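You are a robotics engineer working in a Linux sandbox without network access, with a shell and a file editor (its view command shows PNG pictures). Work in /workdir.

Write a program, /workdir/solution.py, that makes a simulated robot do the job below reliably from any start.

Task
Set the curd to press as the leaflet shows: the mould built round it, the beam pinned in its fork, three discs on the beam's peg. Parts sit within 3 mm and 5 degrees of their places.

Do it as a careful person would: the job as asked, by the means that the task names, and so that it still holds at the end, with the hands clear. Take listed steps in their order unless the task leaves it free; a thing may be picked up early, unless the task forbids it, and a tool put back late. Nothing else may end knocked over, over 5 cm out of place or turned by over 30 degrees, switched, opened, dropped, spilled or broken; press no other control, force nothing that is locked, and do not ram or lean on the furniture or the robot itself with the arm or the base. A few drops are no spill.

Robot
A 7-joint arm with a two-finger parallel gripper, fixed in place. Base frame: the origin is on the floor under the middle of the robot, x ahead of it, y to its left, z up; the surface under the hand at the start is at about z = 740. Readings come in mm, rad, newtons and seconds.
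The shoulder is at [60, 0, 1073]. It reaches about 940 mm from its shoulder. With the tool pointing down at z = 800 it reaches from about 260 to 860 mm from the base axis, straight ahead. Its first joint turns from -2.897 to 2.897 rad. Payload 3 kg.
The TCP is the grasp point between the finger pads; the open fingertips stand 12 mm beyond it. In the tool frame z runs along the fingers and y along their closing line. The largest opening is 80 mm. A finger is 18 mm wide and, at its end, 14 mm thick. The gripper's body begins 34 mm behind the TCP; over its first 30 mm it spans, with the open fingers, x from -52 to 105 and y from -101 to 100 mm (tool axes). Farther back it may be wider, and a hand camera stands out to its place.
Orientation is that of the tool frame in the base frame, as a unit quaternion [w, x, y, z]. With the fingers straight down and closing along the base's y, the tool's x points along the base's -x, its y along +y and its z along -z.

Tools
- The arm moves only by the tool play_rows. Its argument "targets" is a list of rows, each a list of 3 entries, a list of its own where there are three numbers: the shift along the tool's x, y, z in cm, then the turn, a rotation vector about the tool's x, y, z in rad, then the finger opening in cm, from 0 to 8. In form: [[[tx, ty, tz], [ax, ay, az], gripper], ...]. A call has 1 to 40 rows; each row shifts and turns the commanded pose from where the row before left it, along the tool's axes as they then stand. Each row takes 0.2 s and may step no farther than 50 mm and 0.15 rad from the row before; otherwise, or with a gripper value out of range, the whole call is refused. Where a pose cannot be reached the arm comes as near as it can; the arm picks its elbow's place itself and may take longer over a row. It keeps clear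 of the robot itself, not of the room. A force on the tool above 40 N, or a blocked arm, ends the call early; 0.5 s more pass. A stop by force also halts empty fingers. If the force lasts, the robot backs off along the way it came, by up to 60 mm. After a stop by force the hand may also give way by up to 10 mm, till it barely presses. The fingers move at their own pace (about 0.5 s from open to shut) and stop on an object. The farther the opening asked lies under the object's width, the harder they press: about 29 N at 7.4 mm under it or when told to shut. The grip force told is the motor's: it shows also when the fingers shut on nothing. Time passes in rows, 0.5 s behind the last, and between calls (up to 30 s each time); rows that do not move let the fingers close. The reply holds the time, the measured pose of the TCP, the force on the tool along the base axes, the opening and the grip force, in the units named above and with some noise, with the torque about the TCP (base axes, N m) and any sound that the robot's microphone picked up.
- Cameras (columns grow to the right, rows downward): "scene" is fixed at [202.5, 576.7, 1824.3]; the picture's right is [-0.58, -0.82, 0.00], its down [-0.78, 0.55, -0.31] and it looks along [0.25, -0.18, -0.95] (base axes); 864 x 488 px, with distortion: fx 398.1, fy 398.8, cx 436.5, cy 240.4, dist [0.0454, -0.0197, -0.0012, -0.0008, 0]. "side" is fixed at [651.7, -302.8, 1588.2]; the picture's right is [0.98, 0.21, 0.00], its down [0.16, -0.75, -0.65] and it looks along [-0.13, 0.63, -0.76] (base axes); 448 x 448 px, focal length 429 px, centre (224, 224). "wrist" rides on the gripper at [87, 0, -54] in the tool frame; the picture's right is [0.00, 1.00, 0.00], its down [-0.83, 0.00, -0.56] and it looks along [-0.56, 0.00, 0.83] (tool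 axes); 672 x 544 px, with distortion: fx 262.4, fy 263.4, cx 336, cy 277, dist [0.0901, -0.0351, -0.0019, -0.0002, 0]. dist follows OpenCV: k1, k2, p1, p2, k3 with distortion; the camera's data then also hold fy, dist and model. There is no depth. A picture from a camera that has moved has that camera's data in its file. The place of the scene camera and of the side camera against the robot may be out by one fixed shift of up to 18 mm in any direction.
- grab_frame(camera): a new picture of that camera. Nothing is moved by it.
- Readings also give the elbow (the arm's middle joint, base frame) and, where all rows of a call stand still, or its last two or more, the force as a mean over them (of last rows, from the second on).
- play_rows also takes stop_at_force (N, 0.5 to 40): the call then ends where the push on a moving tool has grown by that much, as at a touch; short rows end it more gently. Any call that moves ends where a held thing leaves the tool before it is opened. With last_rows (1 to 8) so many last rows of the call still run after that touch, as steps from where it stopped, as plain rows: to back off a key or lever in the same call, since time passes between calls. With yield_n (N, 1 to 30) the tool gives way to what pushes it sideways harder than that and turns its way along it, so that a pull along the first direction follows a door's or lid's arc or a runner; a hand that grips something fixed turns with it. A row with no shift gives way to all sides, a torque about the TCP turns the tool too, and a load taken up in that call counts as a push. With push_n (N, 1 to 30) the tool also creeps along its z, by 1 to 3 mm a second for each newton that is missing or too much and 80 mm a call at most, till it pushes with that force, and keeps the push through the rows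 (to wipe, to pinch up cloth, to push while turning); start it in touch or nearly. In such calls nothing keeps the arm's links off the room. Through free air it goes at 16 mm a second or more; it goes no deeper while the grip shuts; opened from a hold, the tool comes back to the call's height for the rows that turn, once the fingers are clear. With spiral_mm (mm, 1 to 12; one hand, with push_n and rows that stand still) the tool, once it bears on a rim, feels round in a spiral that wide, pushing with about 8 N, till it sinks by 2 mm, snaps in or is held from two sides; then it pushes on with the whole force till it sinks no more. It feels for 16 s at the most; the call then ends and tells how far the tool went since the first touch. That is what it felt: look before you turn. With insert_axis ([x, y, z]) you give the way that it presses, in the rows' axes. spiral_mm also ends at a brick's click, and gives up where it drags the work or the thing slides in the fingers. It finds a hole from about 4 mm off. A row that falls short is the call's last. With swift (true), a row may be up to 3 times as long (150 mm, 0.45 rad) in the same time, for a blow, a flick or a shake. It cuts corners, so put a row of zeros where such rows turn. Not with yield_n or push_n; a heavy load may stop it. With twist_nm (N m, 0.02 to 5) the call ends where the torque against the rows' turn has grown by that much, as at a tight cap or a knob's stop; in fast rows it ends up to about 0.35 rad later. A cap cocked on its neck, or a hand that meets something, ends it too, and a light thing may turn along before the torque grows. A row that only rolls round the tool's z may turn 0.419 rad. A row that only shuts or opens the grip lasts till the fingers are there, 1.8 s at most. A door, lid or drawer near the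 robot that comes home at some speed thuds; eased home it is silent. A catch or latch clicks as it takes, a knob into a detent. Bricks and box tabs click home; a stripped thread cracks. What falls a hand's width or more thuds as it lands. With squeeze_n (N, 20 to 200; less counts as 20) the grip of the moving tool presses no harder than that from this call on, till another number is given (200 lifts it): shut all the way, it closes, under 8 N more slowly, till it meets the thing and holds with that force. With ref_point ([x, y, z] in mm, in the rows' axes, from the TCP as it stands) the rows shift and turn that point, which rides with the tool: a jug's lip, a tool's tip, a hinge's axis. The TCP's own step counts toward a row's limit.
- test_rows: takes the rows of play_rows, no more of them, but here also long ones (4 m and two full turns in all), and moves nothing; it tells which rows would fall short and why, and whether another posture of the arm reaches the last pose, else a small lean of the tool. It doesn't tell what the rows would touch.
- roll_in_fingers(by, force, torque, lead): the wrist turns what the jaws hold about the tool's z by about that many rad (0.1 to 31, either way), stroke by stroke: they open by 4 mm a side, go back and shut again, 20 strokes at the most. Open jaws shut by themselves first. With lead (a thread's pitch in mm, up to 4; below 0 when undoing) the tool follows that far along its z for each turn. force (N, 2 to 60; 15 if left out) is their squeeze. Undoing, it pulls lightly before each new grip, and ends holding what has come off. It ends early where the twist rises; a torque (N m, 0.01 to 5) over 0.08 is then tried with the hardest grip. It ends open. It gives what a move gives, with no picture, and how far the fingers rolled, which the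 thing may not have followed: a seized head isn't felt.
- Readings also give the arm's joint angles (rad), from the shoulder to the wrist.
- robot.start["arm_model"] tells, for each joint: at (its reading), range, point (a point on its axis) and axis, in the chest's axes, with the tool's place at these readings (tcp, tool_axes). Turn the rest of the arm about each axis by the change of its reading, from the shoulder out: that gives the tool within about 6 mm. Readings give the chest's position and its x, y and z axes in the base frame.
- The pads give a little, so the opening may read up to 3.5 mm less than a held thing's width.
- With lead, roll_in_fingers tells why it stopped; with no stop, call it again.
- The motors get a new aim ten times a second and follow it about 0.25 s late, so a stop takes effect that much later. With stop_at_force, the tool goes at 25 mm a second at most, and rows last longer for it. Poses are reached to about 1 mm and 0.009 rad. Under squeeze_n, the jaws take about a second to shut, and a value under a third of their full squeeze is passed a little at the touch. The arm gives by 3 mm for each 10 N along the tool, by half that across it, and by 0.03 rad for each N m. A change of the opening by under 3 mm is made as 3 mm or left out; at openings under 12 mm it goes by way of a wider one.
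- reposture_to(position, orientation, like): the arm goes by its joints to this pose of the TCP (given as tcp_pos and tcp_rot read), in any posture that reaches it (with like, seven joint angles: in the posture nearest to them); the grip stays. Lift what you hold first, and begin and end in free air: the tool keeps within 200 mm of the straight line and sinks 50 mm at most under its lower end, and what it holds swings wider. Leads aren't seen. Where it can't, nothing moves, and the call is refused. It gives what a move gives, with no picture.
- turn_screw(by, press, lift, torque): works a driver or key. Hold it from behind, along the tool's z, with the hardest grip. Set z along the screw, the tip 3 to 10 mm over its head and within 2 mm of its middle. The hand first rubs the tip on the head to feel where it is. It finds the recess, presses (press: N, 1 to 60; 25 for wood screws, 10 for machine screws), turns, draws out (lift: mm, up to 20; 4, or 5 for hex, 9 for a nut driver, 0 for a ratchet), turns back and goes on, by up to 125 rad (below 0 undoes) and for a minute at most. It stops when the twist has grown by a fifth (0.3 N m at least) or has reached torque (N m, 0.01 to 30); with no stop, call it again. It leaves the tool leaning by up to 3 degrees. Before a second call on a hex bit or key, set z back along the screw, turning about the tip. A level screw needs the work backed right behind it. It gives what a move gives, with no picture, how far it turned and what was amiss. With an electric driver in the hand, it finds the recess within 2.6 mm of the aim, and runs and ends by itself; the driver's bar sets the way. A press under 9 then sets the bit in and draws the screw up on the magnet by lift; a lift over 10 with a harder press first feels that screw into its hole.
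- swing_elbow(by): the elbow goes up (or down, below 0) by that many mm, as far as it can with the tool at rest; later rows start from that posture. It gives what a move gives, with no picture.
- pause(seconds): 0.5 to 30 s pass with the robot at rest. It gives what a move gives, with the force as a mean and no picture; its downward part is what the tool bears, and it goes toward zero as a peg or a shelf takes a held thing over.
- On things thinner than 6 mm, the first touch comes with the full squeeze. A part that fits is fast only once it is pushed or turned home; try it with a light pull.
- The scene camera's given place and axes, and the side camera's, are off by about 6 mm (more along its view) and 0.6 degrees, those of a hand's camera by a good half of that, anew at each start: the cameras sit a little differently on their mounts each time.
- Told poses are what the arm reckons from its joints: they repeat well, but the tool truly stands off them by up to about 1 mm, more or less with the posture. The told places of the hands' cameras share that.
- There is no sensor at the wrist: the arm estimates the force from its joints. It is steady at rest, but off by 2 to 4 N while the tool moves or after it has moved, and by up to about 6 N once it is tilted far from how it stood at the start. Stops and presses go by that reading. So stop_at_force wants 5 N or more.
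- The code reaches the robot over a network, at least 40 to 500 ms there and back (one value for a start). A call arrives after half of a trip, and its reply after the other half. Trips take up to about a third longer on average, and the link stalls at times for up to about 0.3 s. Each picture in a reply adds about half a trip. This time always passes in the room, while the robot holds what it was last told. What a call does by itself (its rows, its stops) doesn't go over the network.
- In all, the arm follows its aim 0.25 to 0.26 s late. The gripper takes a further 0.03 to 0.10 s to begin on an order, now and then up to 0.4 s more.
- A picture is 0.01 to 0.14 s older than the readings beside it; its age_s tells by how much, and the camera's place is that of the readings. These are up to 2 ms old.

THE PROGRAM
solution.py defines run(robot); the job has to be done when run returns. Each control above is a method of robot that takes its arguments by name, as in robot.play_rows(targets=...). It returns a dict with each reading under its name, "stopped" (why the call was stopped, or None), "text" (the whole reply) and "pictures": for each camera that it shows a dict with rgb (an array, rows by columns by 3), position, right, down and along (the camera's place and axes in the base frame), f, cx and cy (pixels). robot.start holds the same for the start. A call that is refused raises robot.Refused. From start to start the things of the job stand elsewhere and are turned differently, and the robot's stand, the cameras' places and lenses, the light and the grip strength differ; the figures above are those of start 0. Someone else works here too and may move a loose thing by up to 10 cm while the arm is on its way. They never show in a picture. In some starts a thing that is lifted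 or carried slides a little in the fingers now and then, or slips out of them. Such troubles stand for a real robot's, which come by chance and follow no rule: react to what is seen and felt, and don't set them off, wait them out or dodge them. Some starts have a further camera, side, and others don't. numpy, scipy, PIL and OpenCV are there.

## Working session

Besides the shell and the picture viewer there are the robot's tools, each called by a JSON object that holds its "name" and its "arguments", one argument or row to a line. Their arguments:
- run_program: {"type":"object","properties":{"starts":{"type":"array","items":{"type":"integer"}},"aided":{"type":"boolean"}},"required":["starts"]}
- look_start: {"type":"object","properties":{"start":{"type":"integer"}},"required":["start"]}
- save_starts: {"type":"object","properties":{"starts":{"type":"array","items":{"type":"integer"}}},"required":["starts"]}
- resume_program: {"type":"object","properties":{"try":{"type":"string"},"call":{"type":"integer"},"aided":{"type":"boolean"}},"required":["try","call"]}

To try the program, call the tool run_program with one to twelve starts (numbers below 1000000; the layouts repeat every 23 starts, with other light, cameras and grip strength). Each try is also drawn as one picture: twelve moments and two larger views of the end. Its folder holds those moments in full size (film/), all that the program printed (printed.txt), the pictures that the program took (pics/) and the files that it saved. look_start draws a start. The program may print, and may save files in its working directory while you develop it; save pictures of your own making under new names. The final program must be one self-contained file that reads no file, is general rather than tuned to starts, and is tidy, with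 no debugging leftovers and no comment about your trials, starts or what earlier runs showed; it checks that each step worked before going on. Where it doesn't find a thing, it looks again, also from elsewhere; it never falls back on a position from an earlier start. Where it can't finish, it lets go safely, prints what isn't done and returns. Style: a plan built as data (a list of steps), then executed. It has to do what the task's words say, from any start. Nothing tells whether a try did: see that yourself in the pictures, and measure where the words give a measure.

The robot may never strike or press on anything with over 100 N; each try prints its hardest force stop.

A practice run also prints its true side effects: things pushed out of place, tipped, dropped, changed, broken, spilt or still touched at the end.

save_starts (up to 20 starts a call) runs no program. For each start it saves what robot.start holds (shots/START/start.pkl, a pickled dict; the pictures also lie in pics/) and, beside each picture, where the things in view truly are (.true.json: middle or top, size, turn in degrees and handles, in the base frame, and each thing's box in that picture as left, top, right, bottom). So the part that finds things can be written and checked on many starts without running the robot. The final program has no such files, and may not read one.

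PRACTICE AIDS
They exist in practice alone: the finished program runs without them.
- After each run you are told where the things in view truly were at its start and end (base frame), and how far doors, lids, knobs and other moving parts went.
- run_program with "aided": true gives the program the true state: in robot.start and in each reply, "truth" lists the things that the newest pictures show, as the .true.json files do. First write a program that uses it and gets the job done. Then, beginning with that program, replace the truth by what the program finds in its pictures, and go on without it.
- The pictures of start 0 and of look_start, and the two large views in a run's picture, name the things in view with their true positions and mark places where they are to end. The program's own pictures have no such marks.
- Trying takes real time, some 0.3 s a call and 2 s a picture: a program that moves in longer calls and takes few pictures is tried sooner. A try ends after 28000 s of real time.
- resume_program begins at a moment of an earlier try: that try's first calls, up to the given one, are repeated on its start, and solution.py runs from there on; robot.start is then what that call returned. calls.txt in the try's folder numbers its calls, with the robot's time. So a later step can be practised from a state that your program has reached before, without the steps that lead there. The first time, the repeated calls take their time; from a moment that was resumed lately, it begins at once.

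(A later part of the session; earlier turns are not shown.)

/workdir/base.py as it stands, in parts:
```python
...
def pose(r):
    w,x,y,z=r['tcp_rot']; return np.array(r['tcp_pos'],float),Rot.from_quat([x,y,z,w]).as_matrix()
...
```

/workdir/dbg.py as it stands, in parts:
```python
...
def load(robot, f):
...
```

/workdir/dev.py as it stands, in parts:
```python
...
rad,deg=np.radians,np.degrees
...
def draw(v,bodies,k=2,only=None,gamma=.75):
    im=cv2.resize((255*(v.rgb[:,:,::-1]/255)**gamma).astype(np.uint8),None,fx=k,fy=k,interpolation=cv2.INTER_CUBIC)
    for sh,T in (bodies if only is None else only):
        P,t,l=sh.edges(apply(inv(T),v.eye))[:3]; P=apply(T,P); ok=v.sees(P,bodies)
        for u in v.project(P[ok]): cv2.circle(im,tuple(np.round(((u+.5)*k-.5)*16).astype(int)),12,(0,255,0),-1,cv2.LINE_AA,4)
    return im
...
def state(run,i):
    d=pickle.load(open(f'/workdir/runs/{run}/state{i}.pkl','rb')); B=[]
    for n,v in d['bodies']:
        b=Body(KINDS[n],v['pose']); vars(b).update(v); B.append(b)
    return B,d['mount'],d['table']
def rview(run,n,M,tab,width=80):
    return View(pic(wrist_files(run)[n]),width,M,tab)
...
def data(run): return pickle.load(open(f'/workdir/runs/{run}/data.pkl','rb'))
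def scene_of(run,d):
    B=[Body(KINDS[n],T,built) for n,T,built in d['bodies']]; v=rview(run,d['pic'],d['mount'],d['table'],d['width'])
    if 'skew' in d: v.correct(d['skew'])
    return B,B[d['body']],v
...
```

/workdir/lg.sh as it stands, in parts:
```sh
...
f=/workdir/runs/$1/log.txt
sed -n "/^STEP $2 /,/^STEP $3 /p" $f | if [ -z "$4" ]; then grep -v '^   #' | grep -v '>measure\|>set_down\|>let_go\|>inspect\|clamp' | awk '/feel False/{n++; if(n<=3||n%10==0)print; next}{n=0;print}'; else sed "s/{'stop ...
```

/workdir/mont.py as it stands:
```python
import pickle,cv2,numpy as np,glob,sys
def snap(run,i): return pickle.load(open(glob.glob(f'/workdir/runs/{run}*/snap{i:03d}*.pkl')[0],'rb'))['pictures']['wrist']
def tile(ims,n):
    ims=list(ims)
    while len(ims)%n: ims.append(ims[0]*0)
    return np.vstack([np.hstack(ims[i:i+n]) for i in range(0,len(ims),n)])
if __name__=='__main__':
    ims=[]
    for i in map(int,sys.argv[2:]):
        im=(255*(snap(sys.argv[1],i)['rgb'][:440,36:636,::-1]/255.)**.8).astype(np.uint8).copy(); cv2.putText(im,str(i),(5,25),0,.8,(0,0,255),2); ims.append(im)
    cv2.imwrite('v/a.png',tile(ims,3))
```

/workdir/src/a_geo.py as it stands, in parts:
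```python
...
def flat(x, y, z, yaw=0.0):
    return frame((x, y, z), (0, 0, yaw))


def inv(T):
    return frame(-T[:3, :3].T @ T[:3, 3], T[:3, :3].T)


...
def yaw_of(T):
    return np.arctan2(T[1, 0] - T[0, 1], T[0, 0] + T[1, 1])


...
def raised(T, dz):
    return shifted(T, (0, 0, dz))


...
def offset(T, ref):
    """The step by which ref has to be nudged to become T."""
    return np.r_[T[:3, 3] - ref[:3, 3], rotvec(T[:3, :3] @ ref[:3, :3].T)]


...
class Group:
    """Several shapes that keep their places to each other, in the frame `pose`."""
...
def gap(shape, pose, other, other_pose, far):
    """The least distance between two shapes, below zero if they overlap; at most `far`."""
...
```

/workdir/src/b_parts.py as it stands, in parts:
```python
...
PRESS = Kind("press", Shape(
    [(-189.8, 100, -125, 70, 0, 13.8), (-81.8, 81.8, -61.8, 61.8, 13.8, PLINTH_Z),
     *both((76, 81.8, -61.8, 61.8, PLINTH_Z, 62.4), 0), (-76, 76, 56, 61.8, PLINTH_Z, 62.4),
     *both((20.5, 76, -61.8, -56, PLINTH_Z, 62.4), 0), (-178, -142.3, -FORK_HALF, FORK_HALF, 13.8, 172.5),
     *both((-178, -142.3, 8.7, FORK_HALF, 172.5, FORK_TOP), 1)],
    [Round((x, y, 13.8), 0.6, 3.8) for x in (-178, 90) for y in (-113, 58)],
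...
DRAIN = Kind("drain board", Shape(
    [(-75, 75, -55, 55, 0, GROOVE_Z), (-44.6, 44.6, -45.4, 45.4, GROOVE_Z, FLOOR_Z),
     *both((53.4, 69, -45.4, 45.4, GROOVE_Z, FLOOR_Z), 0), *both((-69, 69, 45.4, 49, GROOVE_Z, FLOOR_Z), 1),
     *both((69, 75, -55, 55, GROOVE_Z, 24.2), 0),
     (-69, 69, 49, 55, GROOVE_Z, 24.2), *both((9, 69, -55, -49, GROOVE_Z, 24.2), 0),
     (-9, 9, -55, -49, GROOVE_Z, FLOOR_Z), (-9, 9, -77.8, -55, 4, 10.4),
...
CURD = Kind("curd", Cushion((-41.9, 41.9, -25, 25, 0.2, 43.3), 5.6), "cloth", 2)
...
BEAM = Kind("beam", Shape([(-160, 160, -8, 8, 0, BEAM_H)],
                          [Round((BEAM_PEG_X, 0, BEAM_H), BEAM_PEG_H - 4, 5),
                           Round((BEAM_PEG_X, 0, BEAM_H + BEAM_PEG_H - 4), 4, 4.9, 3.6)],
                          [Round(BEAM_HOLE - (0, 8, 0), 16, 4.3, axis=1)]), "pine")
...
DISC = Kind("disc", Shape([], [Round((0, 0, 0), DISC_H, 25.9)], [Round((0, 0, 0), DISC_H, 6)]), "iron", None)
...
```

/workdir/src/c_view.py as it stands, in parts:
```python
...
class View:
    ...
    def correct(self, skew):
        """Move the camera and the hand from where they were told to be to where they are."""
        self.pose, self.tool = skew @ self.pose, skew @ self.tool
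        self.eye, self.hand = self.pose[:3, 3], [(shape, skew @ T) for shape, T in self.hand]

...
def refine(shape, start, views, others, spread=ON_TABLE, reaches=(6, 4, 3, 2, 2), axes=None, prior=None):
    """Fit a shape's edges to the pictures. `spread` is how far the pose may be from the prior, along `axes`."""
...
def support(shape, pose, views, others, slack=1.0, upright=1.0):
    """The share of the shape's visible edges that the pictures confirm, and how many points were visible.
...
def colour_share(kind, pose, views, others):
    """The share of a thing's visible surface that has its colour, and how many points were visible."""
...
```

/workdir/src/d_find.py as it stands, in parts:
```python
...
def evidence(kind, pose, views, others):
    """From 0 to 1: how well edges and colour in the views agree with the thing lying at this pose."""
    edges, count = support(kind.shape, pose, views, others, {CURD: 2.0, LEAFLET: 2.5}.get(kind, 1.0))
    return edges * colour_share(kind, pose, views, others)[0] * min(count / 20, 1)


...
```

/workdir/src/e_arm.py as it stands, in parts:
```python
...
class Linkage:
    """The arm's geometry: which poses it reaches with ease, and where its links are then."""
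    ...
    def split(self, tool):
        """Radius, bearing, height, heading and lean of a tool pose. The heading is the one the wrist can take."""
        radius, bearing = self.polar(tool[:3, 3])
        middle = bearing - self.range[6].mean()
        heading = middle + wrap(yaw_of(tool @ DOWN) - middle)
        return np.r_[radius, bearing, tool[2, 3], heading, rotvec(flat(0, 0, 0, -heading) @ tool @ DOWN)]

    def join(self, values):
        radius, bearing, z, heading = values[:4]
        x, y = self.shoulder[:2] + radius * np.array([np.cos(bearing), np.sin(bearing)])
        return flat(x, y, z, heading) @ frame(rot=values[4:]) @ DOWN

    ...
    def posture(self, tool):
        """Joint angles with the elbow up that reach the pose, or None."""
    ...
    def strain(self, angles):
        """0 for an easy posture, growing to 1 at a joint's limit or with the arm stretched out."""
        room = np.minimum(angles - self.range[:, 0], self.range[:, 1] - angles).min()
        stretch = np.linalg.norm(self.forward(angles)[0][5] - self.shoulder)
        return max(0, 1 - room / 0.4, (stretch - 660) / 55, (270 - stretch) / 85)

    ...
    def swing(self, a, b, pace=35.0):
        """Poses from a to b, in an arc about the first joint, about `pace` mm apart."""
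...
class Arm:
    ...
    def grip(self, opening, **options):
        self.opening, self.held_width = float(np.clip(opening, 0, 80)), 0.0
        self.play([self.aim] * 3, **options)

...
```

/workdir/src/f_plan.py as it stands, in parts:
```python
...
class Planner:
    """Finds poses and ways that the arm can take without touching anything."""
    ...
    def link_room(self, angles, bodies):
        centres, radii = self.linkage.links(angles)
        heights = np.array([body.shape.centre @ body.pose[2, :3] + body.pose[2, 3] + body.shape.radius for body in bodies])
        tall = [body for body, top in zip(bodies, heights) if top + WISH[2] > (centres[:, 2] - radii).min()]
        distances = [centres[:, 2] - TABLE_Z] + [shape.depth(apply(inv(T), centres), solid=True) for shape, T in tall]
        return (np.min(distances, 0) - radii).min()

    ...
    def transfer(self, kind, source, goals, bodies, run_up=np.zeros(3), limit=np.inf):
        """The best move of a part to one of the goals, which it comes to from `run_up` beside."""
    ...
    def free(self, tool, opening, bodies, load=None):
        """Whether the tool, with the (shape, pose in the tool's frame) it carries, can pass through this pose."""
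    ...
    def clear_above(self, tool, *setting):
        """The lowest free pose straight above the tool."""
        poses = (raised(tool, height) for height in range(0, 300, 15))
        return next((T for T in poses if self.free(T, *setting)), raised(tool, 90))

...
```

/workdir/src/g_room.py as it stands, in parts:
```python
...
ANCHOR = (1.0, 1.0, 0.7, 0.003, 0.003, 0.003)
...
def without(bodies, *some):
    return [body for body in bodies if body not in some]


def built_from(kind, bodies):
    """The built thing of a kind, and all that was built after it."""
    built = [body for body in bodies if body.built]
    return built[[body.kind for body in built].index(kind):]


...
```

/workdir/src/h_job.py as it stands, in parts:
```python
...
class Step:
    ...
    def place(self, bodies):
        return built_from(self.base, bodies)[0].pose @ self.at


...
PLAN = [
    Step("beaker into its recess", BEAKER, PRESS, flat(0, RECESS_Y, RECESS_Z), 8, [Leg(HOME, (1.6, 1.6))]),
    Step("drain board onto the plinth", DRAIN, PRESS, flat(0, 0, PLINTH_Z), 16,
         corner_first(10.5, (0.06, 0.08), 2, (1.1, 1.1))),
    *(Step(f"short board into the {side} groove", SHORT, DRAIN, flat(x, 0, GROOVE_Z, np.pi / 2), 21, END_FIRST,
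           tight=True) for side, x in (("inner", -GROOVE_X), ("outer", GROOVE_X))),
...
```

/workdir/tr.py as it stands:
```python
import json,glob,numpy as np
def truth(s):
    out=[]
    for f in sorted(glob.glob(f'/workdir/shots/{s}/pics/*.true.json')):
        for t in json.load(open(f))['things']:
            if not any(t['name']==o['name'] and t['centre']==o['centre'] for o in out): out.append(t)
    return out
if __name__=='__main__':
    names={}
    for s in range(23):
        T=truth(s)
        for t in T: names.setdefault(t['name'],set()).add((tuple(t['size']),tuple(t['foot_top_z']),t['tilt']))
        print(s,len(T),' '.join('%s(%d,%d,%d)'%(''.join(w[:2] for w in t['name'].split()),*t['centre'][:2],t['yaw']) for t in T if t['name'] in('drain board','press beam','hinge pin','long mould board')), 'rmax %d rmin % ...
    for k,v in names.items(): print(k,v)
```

```bash
cd /workdir && cat > /tmp/a.py <<'EOF'
from dev import *
run='021_start5'
B,M,tab=state(run,-1)
d=[b for b in B if b.kind is DISC and abs(b.pose[0,3]-562)<5][0]; d.pose=flat(626.2,546.1,740)
ims=[]
for n in (22,23):
    v=rview(run,n,M,tab,62.6); O=without(B,d)
    print(support(d.shape,d.pose,[v],O), colour_share(DISC,d.pose,[v],O), evidence(DISC,d.pose,[v],O))
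    ims.append(draw(v,B,1,[d]))
B,M,tab=state(run,4)
c=[b for b in B if b.kind is CURD][0]
v=rview(run,124,M,tab,76); ims.append(draw(v,B,1,[c]))
cv2.imwrite('v/a.png',np.hstack(ims))
EOF
rm -f v/a.png; ./py /tmp/a.py; sed -n '712,800p' runs/021_start5/log.txt | grep -v '^   #\|>' | cut -c1-150 | head -30; grep -n 'squeeze_n.: 20}' runs/021_start5/log.txt runs/018*/log.txt runs/017*/log.txt| cut -c1-150 | awk '{print $1,$(NF-1),$NF}' | tr '\n' ' '
```

```text
(np.float64(0.843019533117949), np.float64(70.07241231015684)) (np.float32(0.9431594), 106) 0.7951017982381768
(0.0, 0.0) (0.0, 0) 0.0
    TRUTH curd bundle [802.0, 314.0, 762.0] -79.0 0
 <fallen 0.96 [803.1 314.4 740.0 yaw 101.0 tilt 0.0]
 <find True [803.1 314.4 740.0 yaw 101.0 tilt 0.0]
 direct cost 2.5 grip [ 0.    0.   29.21] lean -8 open 75.6
 <measure [803.0 314.5 740.0 yaw 100.8 tilt 0.0] ev 0.94
 <measure [803.0 314.6 740.0 yaw 100.8 tilt 0.0] ev 0.93
 TROUBLE the fingers did not get the curd
    TRUTH curd bundle [797.0, 313.0, 762.0] -79.0 0
 <fallen 0.96 [798.9 313.7 740.0 yaw 100.6 tilt 0.0]
 <find True [798.9 313.7 740.0 yaw 100.6 tilt 0.0]
 direct cost 2.1 grip [ 0.    0.   30.15] lean -16 open 60.0
 <measure [798.6 313.8 740.0 yaw -79.6 tilt 0.0] ev 0.95
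 <measure [798.6 313.8 740.0 yaw -79.5 tilt 0.0] ev 0.94
    TRUTH curd bundle [799.0, 313.0, 857.0] -79.0 0
 check_hand True 0.80 still -1.00 change (0.1 0.1 0.0 | 0.0 -0.0 0.0) skew@tool (0.0 0.0 0.0 | 0.0 0.0 0.0)
    TRUTH curd bundle [537.0, 499.0, 920.0] -45.0 0
 check_hand True 0.73 still 0.76 change (0.1 0.1 0.0 | 0.0 0.0 0.0) skew@tool (0.0 0.0 0.0 | 0.0 0.0 0.0)
    TRUTH curd bundle [536.0, 498.0, 901.0] -45.0 0
 check_hand True 0.93 still 0.76 change (0.1 0.1 0.0 | 0.0 -0.0 0.0) skew@tool (1.6 0.3 -0.3 | 0.0 0.3 0.1)
runs/021_start5/log.txt:428: w51.8 g20 runs/021_start5/log.txt:709: w55.5 g20 runs/021_start5/log.txt:747: w55.5 g19 runs/021_start5/log.txt:784: w51.1 g19 runs/021_start5/log.txt:839: w51.1 g20 runs/018_start12/log.txt:73: w51.7 g18 runs/018_start12/log.txt:264: w50.9 g19 runs/018_start12/log.txt:446: w51.1 g19 runs/018_start13/log.txt:47: w50.5 g18 runs/018_start13/log.txt:296: w51.0 g18 runs/018_start15/log.txt:77: w50.2 g18 runs/018_start15/log.txt:269: w51.1 g18 runs/018_start19/log.txt:47: w51.0 g22 runs/018_start19/log.txt:244: w51.0 g21 runs/018_start20/log.txt:50: w52.0 g18 runs/018_start20/log.txt:242: w51.0 g18 runs/018_start9/log.txt:47: w51.8 g18 runs/017_start1/log.txt:48: w50.1 g19 runs/017_start1/log.txt:248: w51.1 g20 runs/017_start14/log.txt:48: w52.0 g20 runs/017_start14/log.txt:316: w51.2 g20 runs/017_start4/log.txt:47: w51.5 g22 runs/017_start4/log.txt:243: w51.0 g22 runs/017_start9/log.txt:47: w51.8 g18 runs/017_start9/log.txt:263: w51.0 g18 
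```

View /workdir/v/a.png

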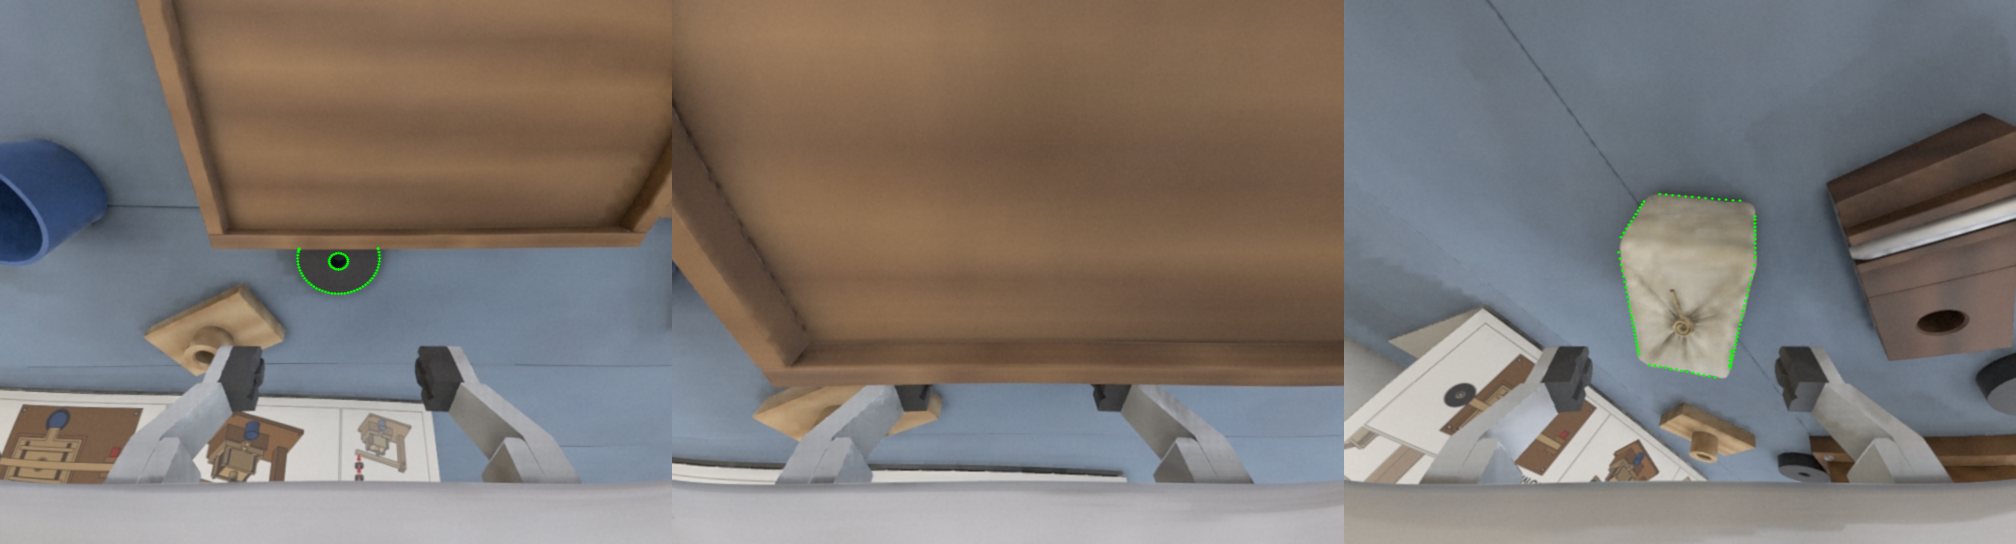

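```bash
cd /workdir && cat > /tmp/a.py <<'EOF'
from dev import *
run='021_start16'
d=[d for d in data(run) if d['step']==1][0]
B,body,v=scene_of(run,d)
st=pickle.load(open(f'runs/{run}/state1.pkl','rb'))['start']
P=Planner(Linkage(st)); L=P.linkage
O=without(B,body); step=PLAN[1]
m=P.transfer(DRAIN,state(run,1)[0][2].pose if state(run,1)[0][2].kind is DRAIN else [b for b in state(run,1)[0] if b.kind is DRAIN][0].pose,[step.place(B)],O)
setting=(0,O,(DRAIN.shape,d['in_hand']))
start=v.tool; end=P.clear_above(raised(m.goal@m.grip.pose,46),*setting)
print(L.split(start).round(2),L.split(end).round(2),L.range[6])
for z in range(900,1240,60):
    a,b=[raised(T,z-T[2,3]) for T in (start,end)]
    print(z,''.join('.' if P.free(T,*setting) else 'x' for T in L.swing(a,b)))
    for T in L.swing(a,b)[::6]:
        ang=L.posture(T); print('    ',None if ang is None else (round(L.strain(ang),2),round(P.link_room(ang,O))),[ (b.kind.name,round(gap(DRAIN.shape,T@d['in_hand'],*b,30))) for b in O if gap(DRAIN.shape,T@d['in_hand'],*b,30)<20],end='')
    print()
EOF
./py /tmp/a.py; grep -B3 -A2 'no free way' runs/021_start16/log.txt | cut -c1-150
```

```text
[794.4    1.21 855.7    0.02   0.     0.     0.  ] [569.9    0.82 862.55   0.79   0.    -0.     0.  ] [-3.64774  2.07694]
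900 xxxxxxxxx..
     (np.float64(0.48), 100) []     (0, 59) [('press', 10)]
960 .xxxxxxx...
     (np.float64(0.58), 144) []     (0, 115) [('press', 10)]
1020 ...........
     (np.float64(0.77), 370) []     (0, 371) []
1080 x..........
     (np.float64(1.05), 431) []     (0, 431) []
1140 xx.........
     None []     (0, 490) []
1200 xxx........
     None []     (0, 551) []
   #99 picture 39
    TRUTH drain board [399.0, 744.0, 847.0] -89.0 0
 check_hand True 0.90 still -1.00 change (-0.1 -0.0 0.2 | -0.0 -0.0 -0.0) skew@tool (0.0 0.0 0.0 | 0.0 0.0 0.0)
 TROUBLE there is no free way for the arm
 >recover
 >put_down
--
   #114 t260 play 3  -> [ 338.6  734.4 1049.8] F[-0.1 -0.9 -3.4] w25.8 g20 {'out of reach, approached as far as the arm can': 'row 2 (row 2: the arm i
   #115 t260 play 2  -> [ 338.5  734.  1049.9] F[ 0.  -1.8 -3.1] w25.8 g20 {'out of reach, approached as far as the arm can': 'row 1 (row 1: the arm i
 TROUBLE there is no place to put the drain board down
STOPPED there is no place to put the drain board down ['1:there is no free way for the arm', '1:there is no place to put the drain board', '1:there is
```

```bash
cd /workdir && sed -n '480,625p' runs/021_start10/log.txt | grep -v '^   #\|>measure' | cut -c1-130 | head -60
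```

```text
 check_hand True 0.85 still 0.85 change (-0.0 -0.0 0.0 | -0.0 0.0 -0.0) skew@tool (0.1 -0.6 -0.2 | 0.2 0.1 -0.1)
  feel False part [-2.3 0.2 73.2 yaw 0.2 tilt 0.2]
  feel False part [-1.4 0.3 73.5 yaw 0.2 tilt 0.3]
  feel False part [0.2 0.3 73.0 yaw 0.0 tilt 0.0]
  feel False part [2.3 0.7 73.3 yaw 0.0 tilt 0.2]
  feel False part [-2.1 0.9 73.0 yaw 0.0 tilt 0.2]
  feel False part [3.7 0.3 73.3 yaw -0.1 tilt 0.1]
  feel False part [0.9 0.4 72.9 yaw -0.1 tilt 0.0]
  feel False part [-0.4 0.5 72.8 yaw 0.0 tilt 0.2]
  feel False part [2.5 0.4 73.1 yaw -0.1 tilt 0.1]
  feel False part [-2.3 0.6 73.1 yaw -0.1 tilt 0.1]
  feel False part [3.0 0.1 73.0 yaw -0.1 tilt 0.0]
    TRUTH curd bundle [466.0, 565.0, 916.0] 136.0 9
 check_hand True 0.86 still 0.85 change (-0.1 -0.0 0.0 | -0.0 -0.0 -0.0) skew@tool (0.1 -0.8 -0.3 | 0.1 0.1 -0.1)
  feel False part [-1.8 0.1 72.9 yaw 0.1 tilt 0.4]
  feel False part [-0.2 0.3 72.8 yaw -0.1 tilt 0.4]
  feel False part [-0.5 0.8 73.0 yaw 0.0 tilt 0.3]
  feel False part [2.4 0.2 73.1 yaw -0.2 tilt 0.4]
  feel False part [-2.0 0.2 73.1 yaw -0.1 tilt 0.2]
  feel False part [3.9 0.2 73.1 yaw -0.1 tilt 0.3]
  feel False part [0.8 0.2 73.1 yaw -0.1 tilt 0.3]
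  feel False part [-0.9 0.5 73.0 yaw -0.1 tilt 0.3]
  feel False part [2.1 -0.1 72.8 yaw -0.1 tilt 0.1]
  feel False part [-2.1 1.0 72.8 yaw -0.2 tilt 0.3]
  feel False part [3.7 0.6 73.0 yaw -0.2 tilt 0.3]
 TROUBLE the curd does not go in
 >recover
 >put_down
 >set_down   
    TRUTH curd bundle [466.0, 566.0, 936.0] 136.0 9
 check_hand True 0.86 still 0.87 change (-0.1 0.1 0.0 | 0.0 -0.0 0.0) skew@tool (0.0 0.0 0.0 | 0.0 0.0 0.0)
    TRUTH curd bundle [765.0, 440.0, 857.0] -149.0 8
 check_hand True 0.87 still 0.86 change (-0.1 0.1 -0.0 | 0.0 -0.0 0.0) skew@tool (0.0 0.0 0.0 | 0.0 0.0 0.0)
    TRUTH curd bundle [764.0, 439.0, 777.0] -149.0 8
 check_hand True 0.86 still 0.87 change (-0.1 0.0 0.0 | 0.0 0.0 -0.0) skew@tool (0.0 0.0 0.0 | 0.0 0.0 0.0)
  feel False part [302.2 121.9 4.0 yaw 74.8 tilt 0.7]
  feel False part [302.7 121.7 4.1 yaw 74.9 tilt 0.3]
  feel False part [302.7 121.3 4.1 yaw 74.9 tilt 0.1]
    TRUTH curd bundle [764.0, 438.0, 792.0] -149.0 8
 check_hand True 0.89 still 0.88 change (0.1 -0.1 0.1 | -0.0 -0.0 -0.0) skew@tool (0.0 0.0 0.0 | 0.0 0.0 0.0)
  feel False part [303.0 121.6 3.9 yaw 74.9 tilt 0.3]
  feel False part [303.0 121.7 3.9 yaw 75.3 tilt 0.1]
  feel False part [303.5 121.6 3.9 yaw 75.3 tilt 0.1]
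 check_hand True 0.89 still 0.88 change (0.0 -0.1 0.1 | -0.0 -0.0 -0.0) skew@tool (0.0 0.0 0.0 | 0.0 0.0 0.0)
  feel False part [302.8 121.5 3.6 yaw 75.2 tilt 0.6]
  feel False part [303.1 121.2 3.9 yaw 75.1 tilt 0.1]
  feel False part [303.2 121.4 3.6 yaw 75.1 tilt 0.1]
 TROUBLE the curd does not go in
 >recover
 >put_down
 >set_down   
```

```bash
cd /workdir && grep -n '^STEP' runs/021_start5/log.txt | cut -c1-60 | tr '\n' ';'; echo; sed -n '1005,1075p' runs/021_start5/log.txt | grep -v '^   #\|>measure' | cut -c1-130 | head -24; echo ......; sed -n '1500,1790p' runs/021_start5/log.txt | grep -v '^   #\|>measure' | cut -c1-130 | awk '/feel False/{n++; if(n<=3||n%10==0)print; next}{n=0;print}' | tail -42
```

```text
413:STEP 0 beaker into its recess after call 256;470:STEP 1 drain board onto the plinth after call 289;523:STEP 2 short board into the inner groove after call 319;579:STEP 3 short board into the outer groove after call 352;693:STEP 4 curd between the boards after call 421;869:STEP 5 long board onto the far slots after call 534;934:STEP 6 long board onto the near slots after call 571;998:STEP 7 pressing board onto the curd after call 607;1135:STEP 8 pressing peg into its socket after call 691;1191:STEP 9 beam into the fork after call 723;1270:STEP 10 hinge pin through fork and beam after call 772;1323:STEP 11 disc 1 onto the beam's peg after call 802;1377:STEP 12 disc 2 onto the beam's peg after call 833;3595:STEP 13 disc 3 onto the beam's peg after call 2269;
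 <measure [741.9 528.8 740.0 yaw 163.0 tilt 0.0] ev 0.89
 <measure [742.1 528.9 739.9 yaw 163.1 tilt 0.0] ev 0.72
 >set_down   
 TROUBLE it slipped out of the fingers
 >recover
 >find pressing board  
    TRUTH pressing board [740.0, 524.0, 755.0] 159.0 0
 >fallen pressing board 
 <fallen 0.93 [740.9 525.6 740.0 yaw 159.0 tilt 0.0]
 <find True [740.9 525.6 740.0 yaw 159.0 tilt 0.0]
 direct none
 >detour pressing board 
 <detour pressing board none None
 >drag pressing board
 >drag pressing board  
 <drag [741.9 528.0 786.6 yaw 67.5 tilt 28.6] [  0.03 -90.     0.  ]
 <measure [741.2 526.1 739.9 yaw 159.0 tilt 0.0] ev 0.87
 >recover
 >find pressing board  
    TRUTH pressing board [740.0, 434.0, 755.0] 159.0 0
......
  feel False part [125.7 1.1 204.0 yaw 59.8 tilt 0.3]
  feel False part [125.6 -0.7 204.0 yaw 59.9 tilt 0.2]
  feel False part [124.9 1.1 204.4 yaw 60.3 tilt 0.2]
  feel False part [126.2 2.0 204.0 yaw 60.2 tilt 0.2]
  feel False part [126.6 -2.6 204.1 yaw 59.9 tilt 0.1]
    TRUTH pressing peg [535.0, 499.0, 891.0] -46.0 0
    TRUTH iron disc [627.0, 412.0, 940.0] 48.0 1
 check_hand True 1.00 still 1.00 change (0.4 -0.0 -1.2 | 0.0 1.2 -0.0) skew@tool (-1.6 -1.6 -0.5 | 0.1 0.0 -0.1)
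 check_hand True 1.00 still 1.00 change (-0.1 -0.0 0.2 | -0.0 -0.0 0.0) skew@tool (-0.9 -1.3 -0.3 | 0.1 0.0 -0.0)
  feel False part [125.1 1.8 204.7 yaw 59.9 tilt 0.1]
  feel False part [125.6 1.6 204.6 yaw 60.1 tilt 0.4]
  feel False part [125.0 0.3 204.9 yaw 60.0 tilt 0.2]
  feel False part [125.5 0.2 204.8 yaw 60.2 tilt 0.2]
  feel False part [123.5 -1.9 204.7 yaw 60.2 tilt 0.3]
    TRUTH hinge pin [415.0, 605.0, 925.0] -45.0 90
    TRUTH iron disc [630.0, 414.0, 1011.0] 57.0 1
 check_hand True 1.00 still 0.99 change (-0.1 -0.0 0.1 | -0.0 0.0 0.0) skew@tool (-0.7 -0.4 -0.4 | 0.0 0.0 -0.0)
  feel False part [124.9 0.8 239.7 yaw 60.3 tilt 0.1]
  feel False part [124.8 0.9 239.4 yaw 60.2 tilt 0.5]
  feel False part [124.7 -0.6 239.7 yaw 60.0 tilt 0.2]
  feel False part [125.3 2.3 204.9 yaw 60.0 tilt 0.2]
  feel False part [125.5 3.6 204.4 yaw 60.1 tilt 0.1]
  feel False part [125.4 3.8 205.4 yaw 60.1 tilt 0.2]
 TROUBLE the disc does not go in
 >recover
 >put_down
 >set_down   
    TRUTH iron disc [629.0, 414.0, 1032.0] 58.0 1
 check_hand True 0.99 still 0.99 change (-0.1 -0.0 0.1 | -0.0 0.0 0.0) skew@tool (0.0 0.0 0.0 | 0.0 0.0 0.0)
    TRUTH iron disc [595.0, 235.0, 861.0] 61.0 91
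```

```bash
cd /workdir && sed -n '1323,1460p' runs/021_start5/log.txt | grep -v '>measure' | grep -v '^   #.*play [0-9]*  ->\|picture' | sed "s/{'stop_at_force': \([0-9]*\)[.0]*}/S\1/; s/stopped in row/stop/" | cut -c1-135 | head -64
```

```text
STEP 11 disc 1 onto the beam's peg after call 802
 direct cost 1.3 grip [ 0.    0.   17.28] lean 35 open 63.0
 >take disc 
 <measure [649.9 140.1 740.0 yaw 15.0 tilt 0.0] ev 0.98
 <measure [650.2 139.9 740.1 yaw 15.0 tilt 0.0] ev 0.68
   #810 t1968 play 5 S7 -> [649.7 139.9 757.4] F[-0.3  1.   1.9] w62.6 g0 
   #811 t1970 play 3 {'squeeze_n': 200} -> [650.1 139.9 757.5] F[-0.3  0.2  1. ] w53.3 g39 
 >set_down   
    TRUTH iron disc [650.0, 139.0, 841.0] 107.0 0
 check_hand False 0.31 still -1.00 change (0.2 0.2 0.2 | 0.0 -0.0 0.0) skew@tool (0.0 0.0 0.0 | 0.0 0.0 0.0)
    TRUTH iron disc [650.0, 139.0, 861.0] 107.0 0
 check_hand True 0.97 still 0.96 change (-0.2 -0.3 1.2 | -0.0 -5.7 -0.0) skew@tool (0.0 0.0 0.0 | 0.0 0.0 0.0)
    TRUTH iron disc [625.0, 410.0, 1018.0] 47.0 6
 check_hand True 0.93 still 0.98 change (0.1 -0.1 -0.0 | 0.0 0.0 0.0) skew@tool (0.0 0.0 0.0 | 0.0 0.0 0.0)
    TRUTH iron disc [625.0, 410.0, 997.0] 47.0 6
 check_hand True 0.95 still 0.96 change (0.1 -0.0 -0.0 | 0.0 0.0 0.0) skew@tool (0.3 -0.6 -0.5 | 0.1 -0.0 0.0)
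   #822 t1994 play 40 S6 -> [625.7 410.5 960.4] F[ 0.6  0.9 -1. ] w53.3 g39 
   #823 t1998 play 13 S6 -> [625.9 411.  951. ] F[0.1 0.2 0.7] w53.3 g39 stop 13: F 
  feel True part [124.7 1.4 192.3 yaw 0.1 tilt 0.1]
 >let_go
 >inspect  disc
    TRUTH curd bundle [536.0, 500.0, 831.0] -45.0 0
    TRUTH iron disc [625.0, 412.0, 939.0] 47.0 1
   #832 t2019 swin 0 {'by': 200} -> [ 599.3  394.  1041.5] F[ 0.9  2.5 -0.1] w80.0 g0 {'out of reach, approached as far as the arm can'
  judge disc False True ev 0.82 miss (1.2 0.2 -1.1 | 0.3 0.3 0.0) views 3
 <inspect built True
STEP 12 disc 2 onto the beam's peg after call 833
 direct cost 0.4 grip [ 0.    0.   15.21] lean -8 open 63.0
 >take disc 
   #835 t2027 swin 0 {'by': 200} -> [610.6 321.3 836. ] F[ 1.2  0.2 -0.3] w80.0 g0 {'out of reach, approached as far as the arm can': '
 <measure [610.6 322.3 740.1 yaw 60.0 tilt 0.0] ev 0.88
 <measure [610.6 322.4 740.2 yaw 60.0 tilt 0.0] ev 0.82
   #842 t2035 play 6 S7 -> [610.  322.3 755.4] F[-0.4 -0.8  0.6] w62.9 g0 
   #843 t2036 play 3 {'squeeze_n': 200} -> [610.  322.3 755.4] F[-0.4 -1.3  0.3] w52.1 g39 
 >set_down   
    TRUTH iron disc [610.0, 321.0, 841.0] 102.0 0
 check_hand False 0.15 still -1.00 change (0.2 0.1 0.2 | -0.0 0.0 0.0) skew@tool (0.0 0.0 0.0 | 0.0 0.0 0.0)
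    TRUTH iron disc [610.0, 321.0, 862.0] 102.0 0
 check_hand True 0.91 still 0.87 change (2.1 -0.2 -0.6 | 0.0 0.6 -0.0) skew@tool (0.0 0.0 0.0 | 0.0 0.0 0.0)
    TRUTH iron disc [624.0, 413.0, 1016.0] 72.0 1
 check_hand True 0.85 still 0.83 change (-0.0 -0.1 0.1 | 0.0 -0.0 -0.0) skew@tool (0.0 0.0 0.0 | 0.0 0.0 0.0)
    TRUTH iron disc [624.0, 412.0, 996.0] 72.0 1
 check_hand True 0.80 still 0.85 change (-0.1 0.0 0.1 | 0.0 0.0 -0.0) skew@tool (-2.2 -0.6 0.3 | 0.0 -0.2 -0.2)
    TRUTH iron disc [626.0, 413.0, 1011.0] 73.0 0
 check_hand True 0.86 still 0.84 change (-0.0 -0.0 0.0 | 0.0 -0.0 -0.0) skew@tool (-2.3 -0.6 0.3 | 0.0 -0.2 -0.2)
   #858 t2063 play 40 S6 -> [628.5 414.4 960.6] F[-1.1  3.1  0.5] w52.1 g39 
   #859 t2064 play 2 S6 -> [628.3 414.2 960.3] F[0.4 2.8 4.4] w52.1 g39 
  feel True part [124.6 2.3 205.2 yaw 74.8 tilt 0.4]
 >let_go
 >inspect  disc
    TRUTH press beam [526.0, 511.0, 947.0] -44.0 1
    TRUTH iron disc [628.0, 413.0, 951.0] 72.0 1
    TRUTH iron disc [627.0, 414.0, 939.0] 48.0 1
  judge beam True True ev 0.62 miss (2.1 1.0 -0.6 | -0.1 -0.1 1.2) views 3
  judge disc True True ev 0.62 miss (3.9 2.7 -0.8 | 0.2 0.4 0.0) views 3
  judge disc False True ev 0.57 miss (4.4 2.4 -1.6 | 0.7 0.1 -0.0) views 3
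  judge disc True True ev 0.67 miss (3.7 2.7 -1.2 | -0.5 0.3 -0.0) views 5
  judge disc False True ev 0.64 miss (4.2 2.2 -1.5 | 0.8 0.2 -0.0) views 5
 <inspect built False
 direct cost 1.0 grip [ 0.    0.   17.28] lean -35 open 63.0
 >take disc 
 <measure [629.5 415.1 945.1 yaw 30.7 tilt 0.8] ev 0.79
 <measure [629.4 415.1 945.1 yaw 35.2 tilt 0.8] ev 0.97
   #881 t2121 play 5 S7 -> [629.4 415.2 962.1] F[1.1 2.5 1.2] w62.9 g0 
```

```bash
cd /workdir && cat > /tmp/a.py <<'EOF'
from dev import *
run='021_start5'
D=[d for d in data(run) if d['step']==12 and d['what']=='hand']
d=D[3]
B,body,v=scene_of(run,d)
ims=[draw(v,B,2,[b for b in B if b.built or b is body])]
v0=rview(run,d['pic'],d['mount'],d['table'],d['width']); body.pose=v0.tool@d['in_hand']
ims.append(draw(v0,B,2,[b for b in B if b.built or b is body]))
for b in B:
    if b.kind in (BEAM,DISC): print(b.kind.name,(inv(B[0].pose)@b.pose)[:3,3].round(1),deg(yaw_of(inv(B[0].pose)@b.pose)).round(2))
print(B[0].pose)
for kind in (PRESS,BEAM):
    parts=built_from(kind,B); pose=parts[0].pose
    skew=pose@inv(refine(Group(parts,pose),pose,[v0],without(B,*parts),ANCHOR,(4,3,2,2))); print(kind.name,offset(skew@v0.tool,v0.tool).round(3)); v0.correct(skew)
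cv2.imwrite('v/a.png',np.hstack([im[100:1000,170:1170] for im in ims]))
EOF
rm -f v/a.png; ./py /tmp/a.py
```

```text
disc [124.8   2.  250.5] 75.14
disc [31.4 97.5 -0.1] 89.97
beam [-15.5   0.3 172.8] 0.09
disc [124.5   0.5 194.6] 0.09
[[  0.70735051   0.70686294   0.00021545 535.08389182]
 [ -0.7068628    0.70735051  -0.00049068 499.37111636]
 [ -0.00049924   0.00019479   0.99999986 740.11842245]
 [  0.           0.           0.           1.        ]]
press [-1.153 -0.331 -0.322  0.    -0.004 -0.   ]
beam [-1.014 -0.311  0.627  0.    -0.    -0.003]
```

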